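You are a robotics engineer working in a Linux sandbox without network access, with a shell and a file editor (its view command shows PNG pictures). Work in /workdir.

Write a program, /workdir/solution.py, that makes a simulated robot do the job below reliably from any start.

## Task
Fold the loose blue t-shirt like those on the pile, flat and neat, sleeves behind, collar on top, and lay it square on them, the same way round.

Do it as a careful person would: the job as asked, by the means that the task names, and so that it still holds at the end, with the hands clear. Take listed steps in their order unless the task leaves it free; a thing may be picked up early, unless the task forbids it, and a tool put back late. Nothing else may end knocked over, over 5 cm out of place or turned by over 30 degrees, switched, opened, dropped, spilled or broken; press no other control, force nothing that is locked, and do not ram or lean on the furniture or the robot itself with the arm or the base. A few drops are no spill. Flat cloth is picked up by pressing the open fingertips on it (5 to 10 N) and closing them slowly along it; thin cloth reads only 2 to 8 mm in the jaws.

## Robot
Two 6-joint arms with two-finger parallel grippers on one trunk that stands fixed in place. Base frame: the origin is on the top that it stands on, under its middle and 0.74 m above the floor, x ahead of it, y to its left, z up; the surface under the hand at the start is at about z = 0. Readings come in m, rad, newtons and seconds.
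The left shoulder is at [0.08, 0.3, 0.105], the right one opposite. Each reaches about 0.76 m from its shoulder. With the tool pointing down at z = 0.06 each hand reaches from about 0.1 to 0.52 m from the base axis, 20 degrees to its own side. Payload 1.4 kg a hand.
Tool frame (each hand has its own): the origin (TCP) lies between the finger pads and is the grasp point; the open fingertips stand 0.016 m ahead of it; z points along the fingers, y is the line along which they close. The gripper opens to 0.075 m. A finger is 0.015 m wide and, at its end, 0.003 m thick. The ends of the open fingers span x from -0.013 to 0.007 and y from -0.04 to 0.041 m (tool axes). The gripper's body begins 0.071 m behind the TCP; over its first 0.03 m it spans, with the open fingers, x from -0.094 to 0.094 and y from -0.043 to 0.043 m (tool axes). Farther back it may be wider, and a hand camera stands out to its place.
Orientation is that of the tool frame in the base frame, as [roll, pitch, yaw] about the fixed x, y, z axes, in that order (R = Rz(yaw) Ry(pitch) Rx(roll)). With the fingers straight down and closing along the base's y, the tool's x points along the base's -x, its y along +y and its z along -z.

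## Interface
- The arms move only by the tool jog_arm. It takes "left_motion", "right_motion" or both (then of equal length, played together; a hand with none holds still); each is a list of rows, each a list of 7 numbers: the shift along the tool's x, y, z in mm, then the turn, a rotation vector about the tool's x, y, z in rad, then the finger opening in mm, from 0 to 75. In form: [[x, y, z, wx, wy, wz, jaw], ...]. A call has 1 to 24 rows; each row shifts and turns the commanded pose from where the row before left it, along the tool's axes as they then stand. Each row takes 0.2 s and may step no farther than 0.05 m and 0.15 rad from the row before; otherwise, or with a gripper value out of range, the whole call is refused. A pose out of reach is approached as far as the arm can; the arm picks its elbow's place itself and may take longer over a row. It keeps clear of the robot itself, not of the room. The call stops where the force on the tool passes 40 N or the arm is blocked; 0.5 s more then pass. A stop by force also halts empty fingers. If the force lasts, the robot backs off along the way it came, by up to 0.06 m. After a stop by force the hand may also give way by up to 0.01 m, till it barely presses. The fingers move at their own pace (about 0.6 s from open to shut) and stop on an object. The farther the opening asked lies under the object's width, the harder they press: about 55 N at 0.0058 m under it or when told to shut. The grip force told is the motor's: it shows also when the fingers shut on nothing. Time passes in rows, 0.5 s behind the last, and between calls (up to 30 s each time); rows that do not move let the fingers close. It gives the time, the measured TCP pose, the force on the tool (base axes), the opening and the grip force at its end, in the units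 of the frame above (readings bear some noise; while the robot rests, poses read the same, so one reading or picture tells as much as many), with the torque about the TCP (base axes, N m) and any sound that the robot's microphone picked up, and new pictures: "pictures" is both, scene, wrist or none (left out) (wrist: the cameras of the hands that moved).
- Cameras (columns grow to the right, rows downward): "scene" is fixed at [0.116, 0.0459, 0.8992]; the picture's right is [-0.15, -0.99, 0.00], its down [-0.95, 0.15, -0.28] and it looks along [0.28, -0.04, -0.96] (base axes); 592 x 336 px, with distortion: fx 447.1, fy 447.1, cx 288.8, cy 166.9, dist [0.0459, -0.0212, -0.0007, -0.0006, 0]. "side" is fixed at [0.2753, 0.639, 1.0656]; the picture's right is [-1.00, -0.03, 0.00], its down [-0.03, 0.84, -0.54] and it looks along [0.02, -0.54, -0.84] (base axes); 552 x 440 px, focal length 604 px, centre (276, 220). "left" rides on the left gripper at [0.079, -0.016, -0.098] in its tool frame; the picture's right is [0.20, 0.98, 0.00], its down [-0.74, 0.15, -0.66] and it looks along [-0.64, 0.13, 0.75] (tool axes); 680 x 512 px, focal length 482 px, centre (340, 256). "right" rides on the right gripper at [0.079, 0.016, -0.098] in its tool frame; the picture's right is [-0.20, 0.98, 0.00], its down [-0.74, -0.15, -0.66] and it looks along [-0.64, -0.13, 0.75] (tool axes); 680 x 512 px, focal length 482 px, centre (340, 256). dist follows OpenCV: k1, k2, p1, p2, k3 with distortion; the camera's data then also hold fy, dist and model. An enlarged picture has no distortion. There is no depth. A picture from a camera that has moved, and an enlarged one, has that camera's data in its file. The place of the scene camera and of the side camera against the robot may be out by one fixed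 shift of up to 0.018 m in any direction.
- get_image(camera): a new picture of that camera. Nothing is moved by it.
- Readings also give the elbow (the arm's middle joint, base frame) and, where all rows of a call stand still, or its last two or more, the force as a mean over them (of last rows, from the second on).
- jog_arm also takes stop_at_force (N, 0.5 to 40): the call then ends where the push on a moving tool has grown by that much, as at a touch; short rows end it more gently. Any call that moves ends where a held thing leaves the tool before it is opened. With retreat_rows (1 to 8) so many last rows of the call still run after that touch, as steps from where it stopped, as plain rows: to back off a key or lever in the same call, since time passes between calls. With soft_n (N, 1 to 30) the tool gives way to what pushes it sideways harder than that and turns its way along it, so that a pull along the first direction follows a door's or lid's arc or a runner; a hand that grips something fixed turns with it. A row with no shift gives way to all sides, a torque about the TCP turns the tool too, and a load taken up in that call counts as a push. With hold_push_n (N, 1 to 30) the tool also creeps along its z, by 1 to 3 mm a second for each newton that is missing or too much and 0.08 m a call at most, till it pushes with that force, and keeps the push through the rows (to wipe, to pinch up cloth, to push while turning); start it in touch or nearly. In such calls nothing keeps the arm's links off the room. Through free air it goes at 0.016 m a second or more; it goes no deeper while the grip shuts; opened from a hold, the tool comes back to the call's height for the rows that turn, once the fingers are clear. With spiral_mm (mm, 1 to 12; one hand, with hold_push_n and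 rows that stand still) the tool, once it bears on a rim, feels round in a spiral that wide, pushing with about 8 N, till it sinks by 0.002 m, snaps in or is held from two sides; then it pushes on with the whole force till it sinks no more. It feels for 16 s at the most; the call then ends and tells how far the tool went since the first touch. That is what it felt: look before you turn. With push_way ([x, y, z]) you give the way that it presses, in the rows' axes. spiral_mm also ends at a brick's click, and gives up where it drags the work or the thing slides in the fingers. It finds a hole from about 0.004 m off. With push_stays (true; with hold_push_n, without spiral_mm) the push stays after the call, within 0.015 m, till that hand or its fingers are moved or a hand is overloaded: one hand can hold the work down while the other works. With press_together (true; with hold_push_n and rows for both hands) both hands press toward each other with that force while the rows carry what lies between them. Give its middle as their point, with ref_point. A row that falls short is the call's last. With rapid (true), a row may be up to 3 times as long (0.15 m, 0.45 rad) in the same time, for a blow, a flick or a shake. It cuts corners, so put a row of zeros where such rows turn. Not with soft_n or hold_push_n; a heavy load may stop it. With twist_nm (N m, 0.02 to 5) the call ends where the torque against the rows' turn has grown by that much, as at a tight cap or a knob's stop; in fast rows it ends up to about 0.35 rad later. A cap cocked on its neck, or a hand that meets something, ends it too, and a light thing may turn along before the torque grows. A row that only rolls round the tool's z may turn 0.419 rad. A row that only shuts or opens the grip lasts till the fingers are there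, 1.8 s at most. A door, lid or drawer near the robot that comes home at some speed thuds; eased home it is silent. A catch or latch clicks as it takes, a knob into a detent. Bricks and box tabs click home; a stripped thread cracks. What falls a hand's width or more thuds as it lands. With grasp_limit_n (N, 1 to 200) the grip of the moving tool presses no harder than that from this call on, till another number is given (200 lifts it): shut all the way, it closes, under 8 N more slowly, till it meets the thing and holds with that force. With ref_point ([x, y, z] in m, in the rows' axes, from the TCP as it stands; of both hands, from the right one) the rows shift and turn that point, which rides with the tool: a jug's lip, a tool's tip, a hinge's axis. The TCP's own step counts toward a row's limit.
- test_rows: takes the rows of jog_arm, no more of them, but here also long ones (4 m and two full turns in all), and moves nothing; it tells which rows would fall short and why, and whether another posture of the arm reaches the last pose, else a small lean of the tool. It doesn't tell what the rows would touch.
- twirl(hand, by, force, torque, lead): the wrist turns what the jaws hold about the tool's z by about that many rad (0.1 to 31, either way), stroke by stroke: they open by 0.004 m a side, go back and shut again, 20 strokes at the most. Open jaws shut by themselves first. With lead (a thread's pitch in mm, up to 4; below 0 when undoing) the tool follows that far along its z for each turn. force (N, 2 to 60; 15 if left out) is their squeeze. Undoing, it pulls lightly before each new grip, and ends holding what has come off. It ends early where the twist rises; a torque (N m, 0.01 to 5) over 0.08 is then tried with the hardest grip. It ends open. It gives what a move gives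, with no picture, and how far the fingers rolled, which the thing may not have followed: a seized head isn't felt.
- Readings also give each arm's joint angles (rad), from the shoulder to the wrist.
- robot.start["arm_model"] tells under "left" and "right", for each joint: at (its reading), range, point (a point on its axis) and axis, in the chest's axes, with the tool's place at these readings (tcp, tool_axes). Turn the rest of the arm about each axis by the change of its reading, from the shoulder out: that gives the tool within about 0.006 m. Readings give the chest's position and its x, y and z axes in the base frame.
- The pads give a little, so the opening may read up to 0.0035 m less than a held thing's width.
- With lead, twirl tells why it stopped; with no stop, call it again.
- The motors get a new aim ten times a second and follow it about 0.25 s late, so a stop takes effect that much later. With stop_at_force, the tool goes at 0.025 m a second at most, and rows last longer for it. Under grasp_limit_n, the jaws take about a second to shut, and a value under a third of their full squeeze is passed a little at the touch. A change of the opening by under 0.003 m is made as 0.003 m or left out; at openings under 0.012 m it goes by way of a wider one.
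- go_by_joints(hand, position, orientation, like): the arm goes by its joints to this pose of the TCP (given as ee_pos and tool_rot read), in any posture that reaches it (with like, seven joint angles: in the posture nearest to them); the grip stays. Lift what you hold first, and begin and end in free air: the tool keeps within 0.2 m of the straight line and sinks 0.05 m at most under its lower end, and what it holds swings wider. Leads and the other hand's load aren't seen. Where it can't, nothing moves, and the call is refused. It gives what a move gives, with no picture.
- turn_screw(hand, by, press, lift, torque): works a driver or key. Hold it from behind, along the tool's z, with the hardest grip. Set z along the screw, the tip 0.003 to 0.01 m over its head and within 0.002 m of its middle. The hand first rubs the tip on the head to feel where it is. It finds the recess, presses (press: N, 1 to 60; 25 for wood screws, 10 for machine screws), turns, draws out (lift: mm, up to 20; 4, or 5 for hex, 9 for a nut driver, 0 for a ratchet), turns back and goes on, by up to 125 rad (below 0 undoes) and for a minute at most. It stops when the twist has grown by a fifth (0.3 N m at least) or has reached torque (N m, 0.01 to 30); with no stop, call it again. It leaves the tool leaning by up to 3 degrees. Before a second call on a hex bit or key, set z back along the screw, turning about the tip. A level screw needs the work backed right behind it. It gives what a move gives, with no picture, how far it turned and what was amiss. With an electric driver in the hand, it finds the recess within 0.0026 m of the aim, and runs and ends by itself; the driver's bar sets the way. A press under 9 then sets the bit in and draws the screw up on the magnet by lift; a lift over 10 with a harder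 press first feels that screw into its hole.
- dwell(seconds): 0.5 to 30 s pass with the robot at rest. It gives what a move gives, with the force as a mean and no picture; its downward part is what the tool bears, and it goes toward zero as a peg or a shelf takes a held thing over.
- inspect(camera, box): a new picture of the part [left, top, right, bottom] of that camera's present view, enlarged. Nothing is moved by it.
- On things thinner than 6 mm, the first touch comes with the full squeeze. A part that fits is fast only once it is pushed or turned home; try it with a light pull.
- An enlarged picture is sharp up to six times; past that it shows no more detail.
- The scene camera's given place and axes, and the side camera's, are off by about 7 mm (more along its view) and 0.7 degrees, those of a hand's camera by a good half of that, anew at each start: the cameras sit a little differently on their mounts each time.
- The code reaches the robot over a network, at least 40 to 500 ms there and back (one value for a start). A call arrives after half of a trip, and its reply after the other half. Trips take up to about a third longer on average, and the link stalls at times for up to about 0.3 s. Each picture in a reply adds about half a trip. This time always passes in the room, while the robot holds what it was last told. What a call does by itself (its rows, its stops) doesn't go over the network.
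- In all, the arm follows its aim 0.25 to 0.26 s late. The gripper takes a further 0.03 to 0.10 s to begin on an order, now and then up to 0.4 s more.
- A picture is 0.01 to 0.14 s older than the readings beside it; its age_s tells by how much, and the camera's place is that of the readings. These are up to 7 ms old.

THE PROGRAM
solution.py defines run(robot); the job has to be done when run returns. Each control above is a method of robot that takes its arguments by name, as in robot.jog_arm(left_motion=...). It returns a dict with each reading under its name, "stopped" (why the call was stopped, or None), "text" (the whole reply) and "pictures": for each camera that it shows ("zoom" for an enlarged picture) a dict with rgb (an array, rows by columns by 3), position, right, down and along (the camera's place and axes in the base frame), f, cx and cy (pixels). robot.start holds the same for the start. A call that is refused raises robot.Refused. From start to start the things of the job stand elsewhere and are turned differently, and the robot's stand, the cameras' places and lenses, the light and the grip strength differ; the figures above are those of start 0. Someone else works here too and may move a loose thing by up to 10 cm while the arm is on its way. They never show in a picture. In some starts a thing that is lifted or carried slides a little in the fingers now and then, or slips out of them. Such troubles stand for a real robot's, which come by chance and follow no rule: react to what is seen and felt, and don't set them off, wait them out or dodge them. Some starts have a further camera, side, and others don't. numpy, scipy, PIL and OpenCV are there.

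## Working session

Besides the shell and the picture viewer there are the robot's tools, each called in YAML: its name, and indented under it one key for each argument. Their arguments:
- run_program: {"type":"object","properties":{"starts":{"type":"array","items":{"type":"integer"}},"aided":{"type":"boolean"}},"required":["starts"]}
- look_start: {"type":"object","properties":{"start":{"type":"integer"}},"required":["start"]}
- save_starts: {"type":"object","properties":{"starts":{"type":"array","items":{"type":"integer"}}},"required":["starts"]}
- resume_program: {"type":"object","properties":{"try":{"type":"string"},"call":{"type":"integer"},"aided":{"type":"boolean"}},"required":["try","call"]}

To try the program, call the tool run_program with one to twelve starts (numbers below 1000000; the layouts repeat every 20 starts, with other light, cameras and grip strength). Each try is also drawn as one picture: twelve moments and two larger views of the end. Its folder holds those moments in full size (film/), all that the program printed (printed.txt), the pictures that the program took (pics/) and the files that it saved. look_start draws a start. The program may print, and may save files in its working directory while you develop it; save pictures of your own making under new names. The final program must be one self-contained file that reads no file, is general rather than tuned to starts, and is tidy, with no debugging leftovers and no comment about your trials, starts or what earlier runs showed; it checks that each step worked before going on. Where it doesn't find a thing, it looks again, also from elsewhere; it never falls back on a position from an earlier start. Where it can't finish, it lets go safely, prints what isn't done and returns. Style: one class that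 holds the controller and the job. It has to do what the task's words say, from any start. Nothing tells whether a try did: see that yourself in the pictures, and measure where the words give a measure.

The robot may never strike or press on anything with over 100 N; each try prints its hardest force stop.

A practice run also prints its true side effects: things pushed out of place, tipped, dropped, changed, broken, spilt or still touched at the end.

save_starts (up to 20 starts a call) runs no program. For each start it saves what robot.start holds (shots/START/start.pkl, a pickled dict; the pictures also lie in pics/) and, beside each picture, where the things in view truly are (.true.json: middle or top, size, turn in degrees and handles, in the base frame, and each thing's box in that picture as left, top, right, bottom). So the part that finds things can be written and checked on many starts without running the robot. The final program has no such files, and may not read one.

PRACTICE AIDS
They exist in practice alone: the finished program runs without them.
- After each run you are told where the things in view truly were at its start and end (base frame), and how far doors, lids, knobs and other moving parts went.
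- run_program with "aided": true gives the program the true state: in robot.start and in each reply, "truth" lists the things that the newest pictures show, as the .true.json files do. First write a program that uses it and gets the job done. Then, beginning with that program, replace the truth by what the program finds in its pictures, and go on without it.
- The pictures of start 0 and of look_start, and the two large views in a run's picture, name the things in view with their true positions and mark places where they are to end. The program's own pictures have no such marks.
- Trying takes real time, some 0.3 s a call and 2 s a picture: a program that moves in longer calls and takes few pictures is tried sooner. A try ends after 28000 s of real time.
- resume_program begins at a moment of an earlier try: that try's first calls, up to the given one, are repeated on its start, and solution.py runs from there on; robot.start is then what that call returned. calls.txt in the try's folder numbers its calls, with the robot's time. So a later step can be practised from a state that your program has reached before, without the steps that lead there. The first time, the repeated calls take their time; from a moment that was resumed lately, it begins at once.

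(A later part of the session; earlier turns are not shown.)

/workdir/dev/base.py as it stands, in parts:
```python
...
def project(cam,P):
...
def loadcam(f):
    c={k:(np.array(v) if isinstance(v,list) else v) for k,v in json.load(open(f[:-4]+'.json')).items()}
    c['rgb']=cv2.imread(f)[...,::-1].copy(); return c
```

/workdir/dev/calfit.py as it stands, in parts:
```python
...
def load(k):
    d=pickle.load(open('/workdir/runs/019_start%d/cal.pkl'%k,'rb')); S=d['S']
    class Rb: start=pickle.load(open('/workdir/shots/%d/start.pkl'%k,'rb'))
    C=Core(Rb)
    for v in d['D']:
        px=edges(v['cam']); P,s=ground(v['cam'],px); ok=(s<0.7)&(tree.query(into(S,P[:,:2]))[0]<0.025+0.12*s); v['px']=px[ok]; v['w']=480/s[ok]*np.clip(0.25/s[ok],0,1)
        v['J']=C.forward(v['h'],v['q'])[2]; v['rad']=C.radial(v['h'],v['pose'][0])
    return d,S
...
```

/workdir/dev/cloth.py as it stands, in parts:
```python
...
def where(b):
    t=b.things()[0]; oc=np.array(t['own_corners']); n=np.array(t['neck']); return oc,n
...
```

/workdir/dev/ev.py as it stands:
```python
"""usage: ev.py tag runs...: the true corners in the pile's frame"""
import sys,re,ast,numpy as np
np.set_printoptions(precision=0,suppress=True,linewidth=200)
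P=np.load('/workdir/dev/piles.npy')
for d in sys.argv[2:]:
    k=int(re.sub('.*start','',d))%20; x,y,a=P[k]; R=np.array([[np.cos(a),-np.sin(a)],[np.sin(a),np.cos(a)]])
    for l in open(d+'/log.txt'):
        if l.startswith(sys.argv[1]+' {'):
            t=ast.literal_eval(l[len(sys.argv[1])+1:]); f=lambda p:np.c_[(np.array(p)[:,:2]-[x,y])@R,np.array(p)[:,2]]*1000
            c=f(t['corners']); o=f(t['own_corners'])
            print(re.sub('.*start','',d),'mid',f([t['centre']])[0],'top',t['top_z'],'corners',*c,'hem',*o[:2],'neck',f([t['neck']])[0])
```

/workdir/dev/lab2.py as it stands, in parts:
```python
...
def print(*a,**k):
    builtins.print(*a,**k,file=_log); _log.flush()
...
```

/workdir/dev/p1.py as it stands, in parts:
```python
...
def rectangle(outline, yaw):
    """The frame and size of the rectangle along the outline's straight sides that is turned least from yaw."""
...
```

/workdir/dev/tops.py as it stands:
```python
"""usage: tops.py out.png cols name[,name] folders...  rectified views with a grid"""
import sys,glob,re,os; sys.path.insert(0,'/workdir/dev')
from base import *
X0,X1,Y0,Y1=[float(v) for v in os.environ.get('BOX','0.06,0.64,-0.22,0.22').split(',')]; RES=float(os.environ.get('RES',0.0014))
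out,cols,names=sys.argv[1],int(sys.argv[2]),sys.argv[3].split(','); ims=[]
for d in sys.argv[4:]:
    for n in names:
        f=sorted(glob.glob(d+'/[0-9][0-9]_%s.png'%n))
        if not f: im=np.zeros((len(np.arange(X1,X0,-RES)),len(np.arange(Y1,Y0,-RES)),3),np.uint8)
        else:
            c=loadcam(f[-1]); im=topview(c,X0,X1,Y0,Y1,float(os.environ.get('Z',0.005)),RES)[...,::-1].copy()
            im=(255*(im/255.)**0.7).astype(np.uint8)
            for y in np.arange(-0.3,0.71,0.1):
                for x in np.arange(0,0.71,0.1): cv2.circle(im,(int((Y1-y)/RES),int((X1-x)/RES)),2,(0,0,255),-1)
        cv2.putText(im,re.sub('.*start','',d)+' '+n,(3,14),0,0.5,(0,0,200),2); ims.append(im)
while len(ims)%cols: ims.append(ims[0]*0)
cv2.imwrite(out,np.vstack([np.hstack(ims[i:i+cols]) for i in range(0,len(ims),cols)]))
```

```bash
cd /workdir && cat > dev/bites.py <<'E'
"""bite widths (and the hand's error along x, z, force) for each pinch"""
import sys,re
for d in sys.argv[1:]:
    L=open(d+'/log.txt').read().split('\n'); o={}; 
    for i,l in enumerate(L):
        m=re.match(r'\S*?(\w+)\.pinch ',l)
        if m:
            for n in L[i+1:i+3]:
                g=re.match(r'    ([lr]) p\[(.*?)\] err\[(.*?)\] rot\[(.*?)\] F\[(.*?)\] w([\d.]+)',n)
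                if g and float(g[6])<12:
                    e=g[3].split(); o.setdefault(m[1]+'_'+g[1],[]).append(g[6]+('(%s,%s,z%s,F%s)'%(e[0],e[1],g[2].split()[2],g[5].split()[2]) if 'half' in m[1] else ''))
    print(d[5:8],re.sub('.*start','',d),' | '.join(k.replace('fold_','')+' '+' '.join(v) for k,v in o.items()))
E
python3 dev/bites.py runs/023_* runs/024_*; cat dev/wr.py | head -20
```

```text
023 0 side_l 2.4 | side_r 2.4 | half_l 3.6(-2,-1,z23,F7) | half_r 3.9(-5,0,z16,F6) | drag_l 5.4
023 1 side_l 2.0 | side_r 1.7 | half_l 4.3(0,-4,z17,F5) | half_r 2.0(-5,1,z16,F5) | drag_l 8.3
023 10 side_l 2.1 | side_r 2.6 | half_l 3.4(-4,1,z17,F6) | half_r 1.8(-1,0,z19,F7) | drag_l 6.0
023 12 side_l 2.5 | side_r 2.7 | half_l 1.1(0,-1,z16,F4) 2.7(-3,1,z16,F6) | half_r 0.0(2,0,z16,F5) 0.0(-6,1,z15,F6) 1.5(-6,0,z16,F7) | drag_l 3.6
023 13 side_l 2.5 | side_r 1.9 | half_l 1.9(0,-2,z22,F7) | half_r 1.8(1,7,z18,F5) | drag_l 5.6
023 17 side_l 2.1 | side_r 2.7 | half_l 2.4(1,-3,z24,F7) | half_r 2.4(-2,4,z19,F6) | drag_l 7.8
023 2 side_l 2.5 | side_r 2.0 | half_l 0.0(6,0,z25,F8) 0.0(1,-1,z24,F9) | half_r 0.0(-3,-4,z18,F7) 0.0(5,-9,z19,F8)
023 3 side_l 2.0 | side_r 2.7 | half_l 3.4(-6,-3,z22,F8) | half_r 0.0(-6,0,z21,F8) 4.2(-10,1,z21,F8) | drag_l 7.8
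023 5 side_l 2.0 | side_r 2.0 | half_l 2.3(2,-3,z17,F4) | half_r 3.5(-1,0,z24,F8)
023 7 side_l 2.9 | side_r 2.5 | half_l 2.2(2,-5,z19,F5) | half_r 4.0(-1,1,z22,F7) | drag_l 8.3
023 8 side_l 2.1 | side_r 1.8 | half_l 3.1(-3,-3,z16,F5) | half_r 1.0(2,4,z18,F7) 1.6(-5,2,z19,F8) | drag_l 6.5
023 9 side_l 2.0 | side_r 2.0 | half_l 1.5(-4,-2,z20,F8) | half_r 3.0(2,3,z22,F7) | drag_l 8.3
024 100 side_l 2.7 | side_r 2.7 | half_l 2.4(5,-3,z23,F8) | half_r 2.1(-1,0,z17,F6) | drag_l 8.4
024 101 side_l 2.0 | side_r 2.0 | half_l 2.0(-5,-3,z14,F5) | half_r 0.0(2,3,z18,F5) 0.7(-3,2,z17,F7) 0.0(1,0,z16,F7)
024 102 side_l 2.2 | side_r 2.6 | half_l 4.8(-4,-3,z18,F6) | half_r 0.0(1,3,z22,F6) 4.2(-4,3,z22,F9) | drag_l 5.4
024 103 side_l 2.4 | side_r 2.6 | half_l 1.4(4,-5,z25,F6) | half_r 1.9(4,1,z21,F7)
024 105 side_l 2.7 | side_r 2.4 | half_l 5.1(-5,2,z21,F7) | half_r 4.8(-3,-1,z22,F8) | drag_l 6.9
024 107 side_l 2.6 | side_r 2.6 | half_l 4.6(-3,2,z19,F7) | half_r 3.5(-5,-1,z19,F7) | drag_l 7.8
024 108 side_l 2.4 | side_r 2.4 | half_l 2.6(-3,-3,z19,F7) | half_r 1.2(-5,3,z18,F6) 1.9(-4,4,z17,F7) | drag_l 7.9
024 109 side_l 2.7 | side_r 2.2 | half_l 1.9(2,-4,z20,F6) | half_r 2.4(1,5,z22,F6) | drag_l 6.2
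024 110 side_l 2.5 | side_r 1.8 | half_l 4.0(-4,1,z21,F8) | half_r 2.5(-6,-1,z14,F6) | drag_l 7.2
024 112 side_l 1.9 | side_r 2.6 | half_l 2.3(-2,-3,z17,F5) | half_r 3.4(-1,4,z17,F5) | drag_l 8.6
024 113 side_l 2.0 | side_r 2.0 | half_l 2.0(6,-7,z26,F6) | half_r 2.3(-3,2,z21,F6) | drag_l 6.2
024 117 side_l 1.9 | side_r 1.9 | half_l 1.1(1,-6,z20,F5) 0.0(16,2,z19,F6) 0.0(20,7,z18,F6) | half_r 1.1(3,3,z19,F5) 0.0(6,1,z18,F8) 0.0(4,1,z18,F7)
"""usage: wr.py out cols names folders  crops around the fingertips"""
import sys,glob,re,cv2,numpy as np
out,cols,names=sys.argv[1],int(sys.argv[2]),sys.argv[3].split(','); ims=[]
for d in sys.argv[4:]:
    for n in names:
        f=sorted(glob.glob(d+'/[0-9][0-9]_%s.png'%n))
        im=cv2.imread(f[-1])[90:370,160:520] if f else np.zeros((280,360,3),np.uint8)
        im=(255*(im/255.)**0.6).astype(np.uint8); cv2.putText(im,re.sub('.*start','',d)+' '+n,(3,14),0,0.5,(0,0,200),2); ims.append(im)
while len(ims)%cols: ims.append(ims[0]*0)
cv2.imwrite(out,np.vstack([np.hstack(ims[i:i+cols]) for i in range(0,len(ims),cols)]))
```

```bash
cd /workdir && python3 - <<'E'
import glob,cv2,numpy as np
ims=[]
for k,n in ((12,6),(3,4),(0,2),(8,4),(7,2),(1,2)):
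    for f in sorted(glob.glob('runs/023_start%d/*_pinch_right.png'%k))[:n]:
        im=cv2.imread(f)[70:330,180:500]; im=(255*(im/255.)**0.6).astype(np.uint8); cv2.putText(im,'%d %s'%(k,f[-18:-16]),(3,14),0,0.5,(0,0,200),2); ims.append(im)
while len(ims)%4: ims.append(ims[0]*0)
cv2.imwrite('/tmp/a.png',np.vstack([np.hstack(ims[i:i+4]) for i in range(0,len(ims),4)]))
E
```

```text
(no output)
```

View /tmp/a.png

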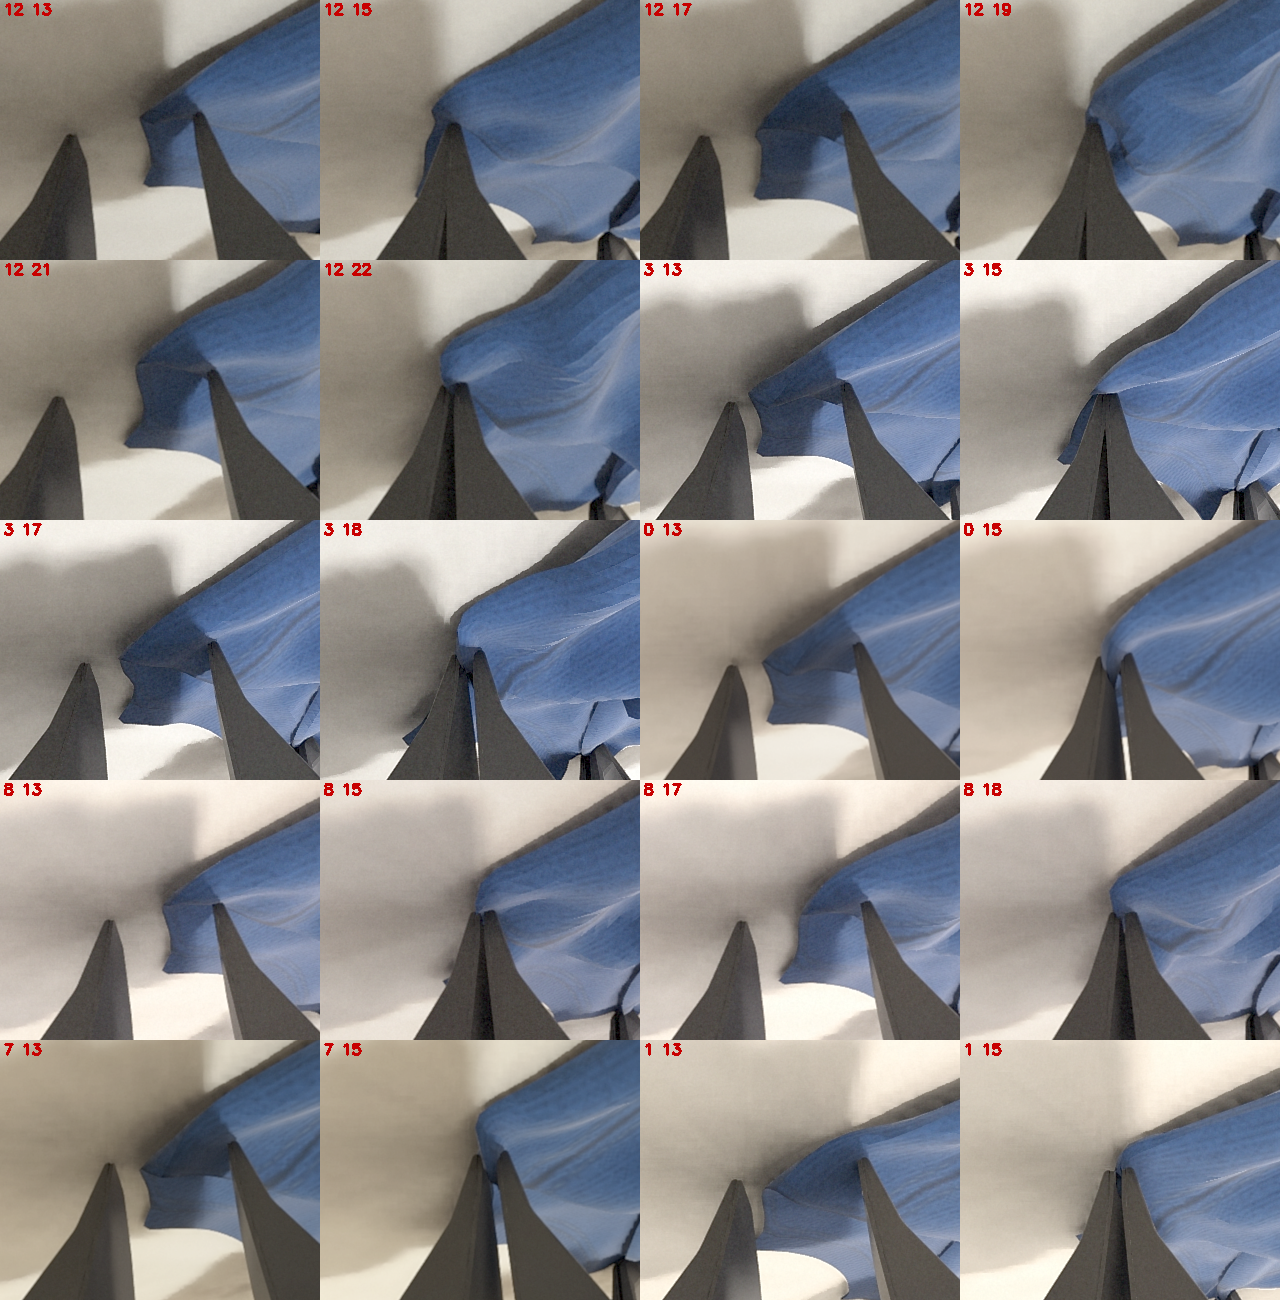

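```bash
cd /workdir && cat > dev/last.py <<'E'
"""usage: [I=n] last.py out cols runs... : the pair of overhead pictures from the end (I pairs back), merged and laid flat round the true pile"""
import sys,glob,re,os; sys.path.insert(0,'/workdir/dev')
from base import *
P=np.load('/workdir/dev/piles.npy'); out,cols=sys.argv[1],int(sys.argv[2]); ims=[]
RES=float(os.environ.get('RES',0.0009)); Z=float(os.environ.get('Z',0.052))
for d in sys.argv[3:]:
    k=int(re.sub('.*start','',d))%20; fs=sorted(glob.glob(d+'/[0-9]*_look_down_left.png'),key=lambda f:int(os.path.basename(f).split('_')[0]))
    for j in [int(x) for x in os.environ.get('I','0').split(',')]:
        L=[]
        for f in fs[len(fs)-2-2*j:len(fs)-2*j]:
            c=loadcam(f); u,v=np.meshgrid(np.arange(0.16,-0.16,-RES),np.arange(0.145,-0.145,-RES),indexing='ij')
            x,y,a=P[k]; pts=np.stack([x+u*np.cos(a)-v*np.sin(a),y+u*np.sin(a)+v*np.cos(a),0*u+Z],-1)
            px=(project(c,pts.reshape(-1,3)).reshape(*u.shape,2)-0.5).astype(np.float32)
            L.append(cv2.remap(c['rgb'],px[...,0],px[...,1],cv2.INTER_LINEAR)[...,::-1].copy())
        g=L[1].astype(int); dark=(np.ptp(g,axis=2)<0.3*g.max(2)+6)&(g.max(2)<0.45*np.percentile(g.max(2),95))
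        dark=cv2.dilate(cv2.erode(dark.astype(np.uint8),np.ones((5,5))),np.ones((13,13)))>0
        im=np.where(dark[...,None],L[0],L[1]); im=(255*(im/255.)**0.7).astype(np.uint8)
        cv2.rectangle(im,(int((0.145-0.0945)/RES),int((0.16-0.1145)/RES)),(int((0.145+0.0945)/RES),int((0.16+0.1145)/RES)),(0,255,0),1)
        cv2.putText(im,re.sub('.*start','',d),(3,14),0,0.5,(0,0,200),2); ims.append(im)
while len(ims)%cols: ims.append(ims[0]*0)
cv2.imwrite(out,np.vstack([np.hstack(ims[i:i+cols]) for i in range(0,len(ims),cols)]))
E
R=$(for k in 100 102 105 107 108 109 110 112 113; do echo runs/024_start$k; done); I=3 python3 dev/last.py /tmp/a.png 5 $R; for r in $R; do python3 dev/ev.py laid $r | head -1; done; python3 dev/ev.py patted $R | cut -c1-40; grep -h -E "^stage |^shoved" runs/024_start10[025]/log.txt runs/024_start109/log.txt runs/024_start112/log.txt
```

```text
100 mid [  5. -10.  49.] top 0.077 corners [ 111. -125.    5.] [104.  98.  52.] [-88.  80.  55.] [ -80. -119.   48.] hem [102.  56.  51.] [ 116. -100.   22.] neck [110.   9.  50.]
102 mid [  9. -14.  53.] top 0.083 corners [ 115. -107.   27.] [97. 98. 68.] [-88.  74.  54.] [ -71. -120.   65.] hem [91. 71. 47.] [114. -81.  35.] neck [114.   4.  46.]
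105 mid [ 10. -11.  53.] top 0.076 corners [ 109. -105.   55.] [102.  88.  56.] [-80.  81.  53.] [ -86. -105.   43.] hem [96. 43. 46.] [ 97. -78.  34.] neck [114.  -5.  45.]
107 mid [ 8. 18. 54.] top 0.077 corners [114. -77.  44.] [ 92. 125.  56.] [-91. 100.  56.] [-86. -73.  49.] hem [99. 87. 43.] [105. -57.  47.] neck [112.  33.  49.]
108 mid [14. -1. 53.] top 0.074 corners [124. -93.  30.] [116.  95.  47.] [-88.  82.  62.] [-75. -99.  46.] hem [110.  71.  44.] [117. -70.  29.] neck [118.  12.  45.]
109 mid [ 13. -17.  51.] top 0.076 corners [ 117. -110.   46.] [99. 93. 68.] [-86.  69.  51.] [ -70. -116.   48.] hem [99. 51. 47.] [108. -73.  16.] neck [117.   1.  43.]
110 mid [25.  9. 53.] top 0.078 corners [100. 118.  36.] [-79.  81.  54.] [-58. -87.  64.] [138. -72.  31.] hem [121.  64.  40.] [123. -59.  34.] neck [122.  31.  50.]
112 mid [ 10. -10.  52.] top 0.081 corners [125. -99.  26.] [ 90. 103.  53.] [-85.  75.  60.] [ -72. -118.   58.] hem [91. 81. 48.] [121. -74.  30.] neck [116.   6.  49.]
113 mid [ 15. -23.  54.] top 0.078 corners [ 105. -124.   55.] [107.  77.  58.] [-78.  58.  53.] [ -84. -110.   42.] hem [110.  42.  47.] [101. -93.  29.] neck [113. -15.  47.]
100 mid [  2. -10.  48.] top 0.074 corne
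102 mid [  7. -13.  52.] top 0.078 corne
105 mid [ 8. -9. 52.] top 0.073 corners 
107 mid [ 7. 18. 53.] top 0.077 corners 
108 mid [11. -1. 52.] top 0.076 corners 
109 mid [  5. -10.  51.] top 0.074 corne
110 mid [19.  7. 53.] top 0.085 corners 
112 mid [ 8. -9. 52.] top 0.078 corners 
113 mid [  6. -14.  54.] top 0.079 corne
stage [0.459 0.36  0.602] 0.0
shoved [ 0.32   0.05  -5.681] [0.316 0.045 0.634] [0.221 0.233]
shoved [0.459 0.36  0.602] [0.463 0.357 0.62 ] [0.221 0.233]
stage [0.44 0.36 0.59] 0.0
shoved [ 0.32   0.05  -5.693] [0.314 0.061 0.725] [0.224 0.207]
shoved [0.44 0.36 0.59] [0.437 0.358 0.555] [0.223 0.206]
stage [0.437 0.295 0.368] 0.0
shoved [0.32  0.05  0.368] [0.319 0.047 0.387] [0.22  0.207]
shoved [0.437 0.295 0.368] [0.438 0.293 0.389] [0.221 0.208]
stage [0.457 0.229 0.153] 0.0
shoved [ 0.32  0.05 -6.13] [0.323 0.054 0.223] [0.218 0.205]
shoved [0.457 0.229 0.153] [0.457 0.225 0.14 ] [0.216 0.204]
stage [0.496 0.334 0.437] 0.18
shoved [ 0.32   0.05  -5.846] [0.314 0.064 0.729] [0.222 0.208]
shoved [0.496 0.334 0.437] [0.494 0.328 0.315] [0.219 0.207]
shoved [0.496 0.334 0.437] [0.497 0.332 0.361] [0.22  0.208]
```

View /tmp/a.png

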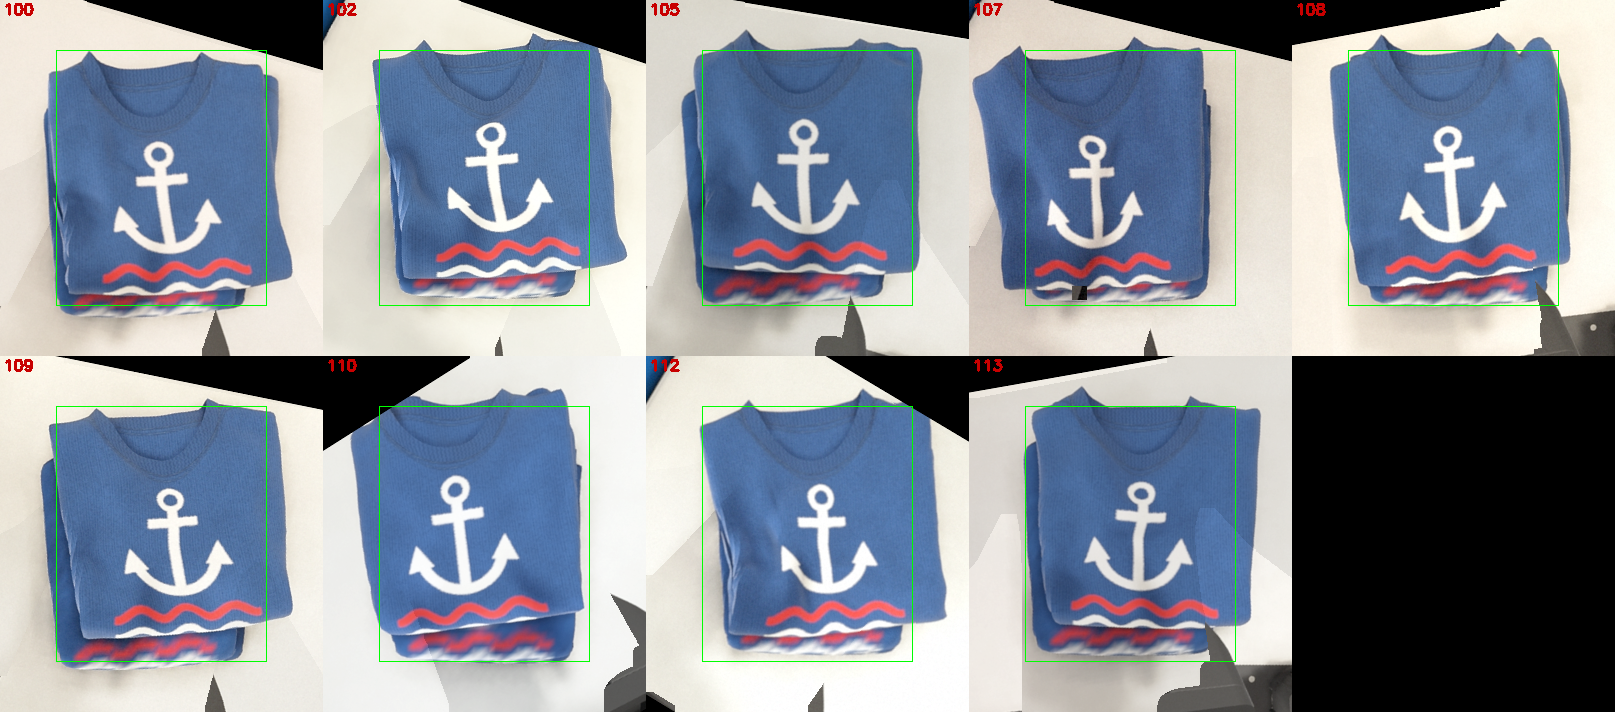

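```bash
cd /workdir && cat > dev/tz.py <<'E'
import ast,sys,re,numpy as np
for d in sys.argv[1:]:
    o=re.sub('.*start','',d); seen=set()
    for l in open(d+'/log.txt'):
        m=re.match(r'(left|sides|half|staged|laid) (\{.*)',l)
        if m and m[1] not in seen:
            seen.add(m[1]); t=ast.literal_eval(m[2]); o+=' | %s %d'%(m[1],t['top_z']*1000)
    print(o)
E
python3 dev/tz.py runs/024_*; R=$(for k in 100 101 102 105 108 109 110 113; do echo runs/024_start$k; done); BOX=0.28,0.54,-0.11,0.15 RES=0.00065 Z=0.01 python3 dev/tops.py /tmp/a.png 4 sides $R; ls runs/024_start101/film
```

```text
100 | sides 29 | half 35 | staged 36 | laid 77
101 | sides 37 | half 80
102 | sides 33 | half 40 | staged 42 | laid 83
103 | sides 25 | half 64
105 | sides 28 | half 39 | staged 35 | laid 76
107 | sides 32 | half 36 | staged 39 | laid 77
108 | sides 27 | half 42 | staged 44 | laid 74
109 | sides 32 | half 39 | staged 34 | laid 76
110 | sides 37 | half 37 | staged 37 | laid 78
112 | sides 30 | half 41 | staged 44 | laid 81
113 | sides 32 | half 40 | staged 38 | laid 78
117 | sides 33 | half 32
00_0s.png
01_18s.png
02_28s.png
03_56s.png
04_74s.png
05_94s.png
06_107s.png
07_127s.png
08_150s.png
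09_198s.png
10_242s.png
11_275s.png
```

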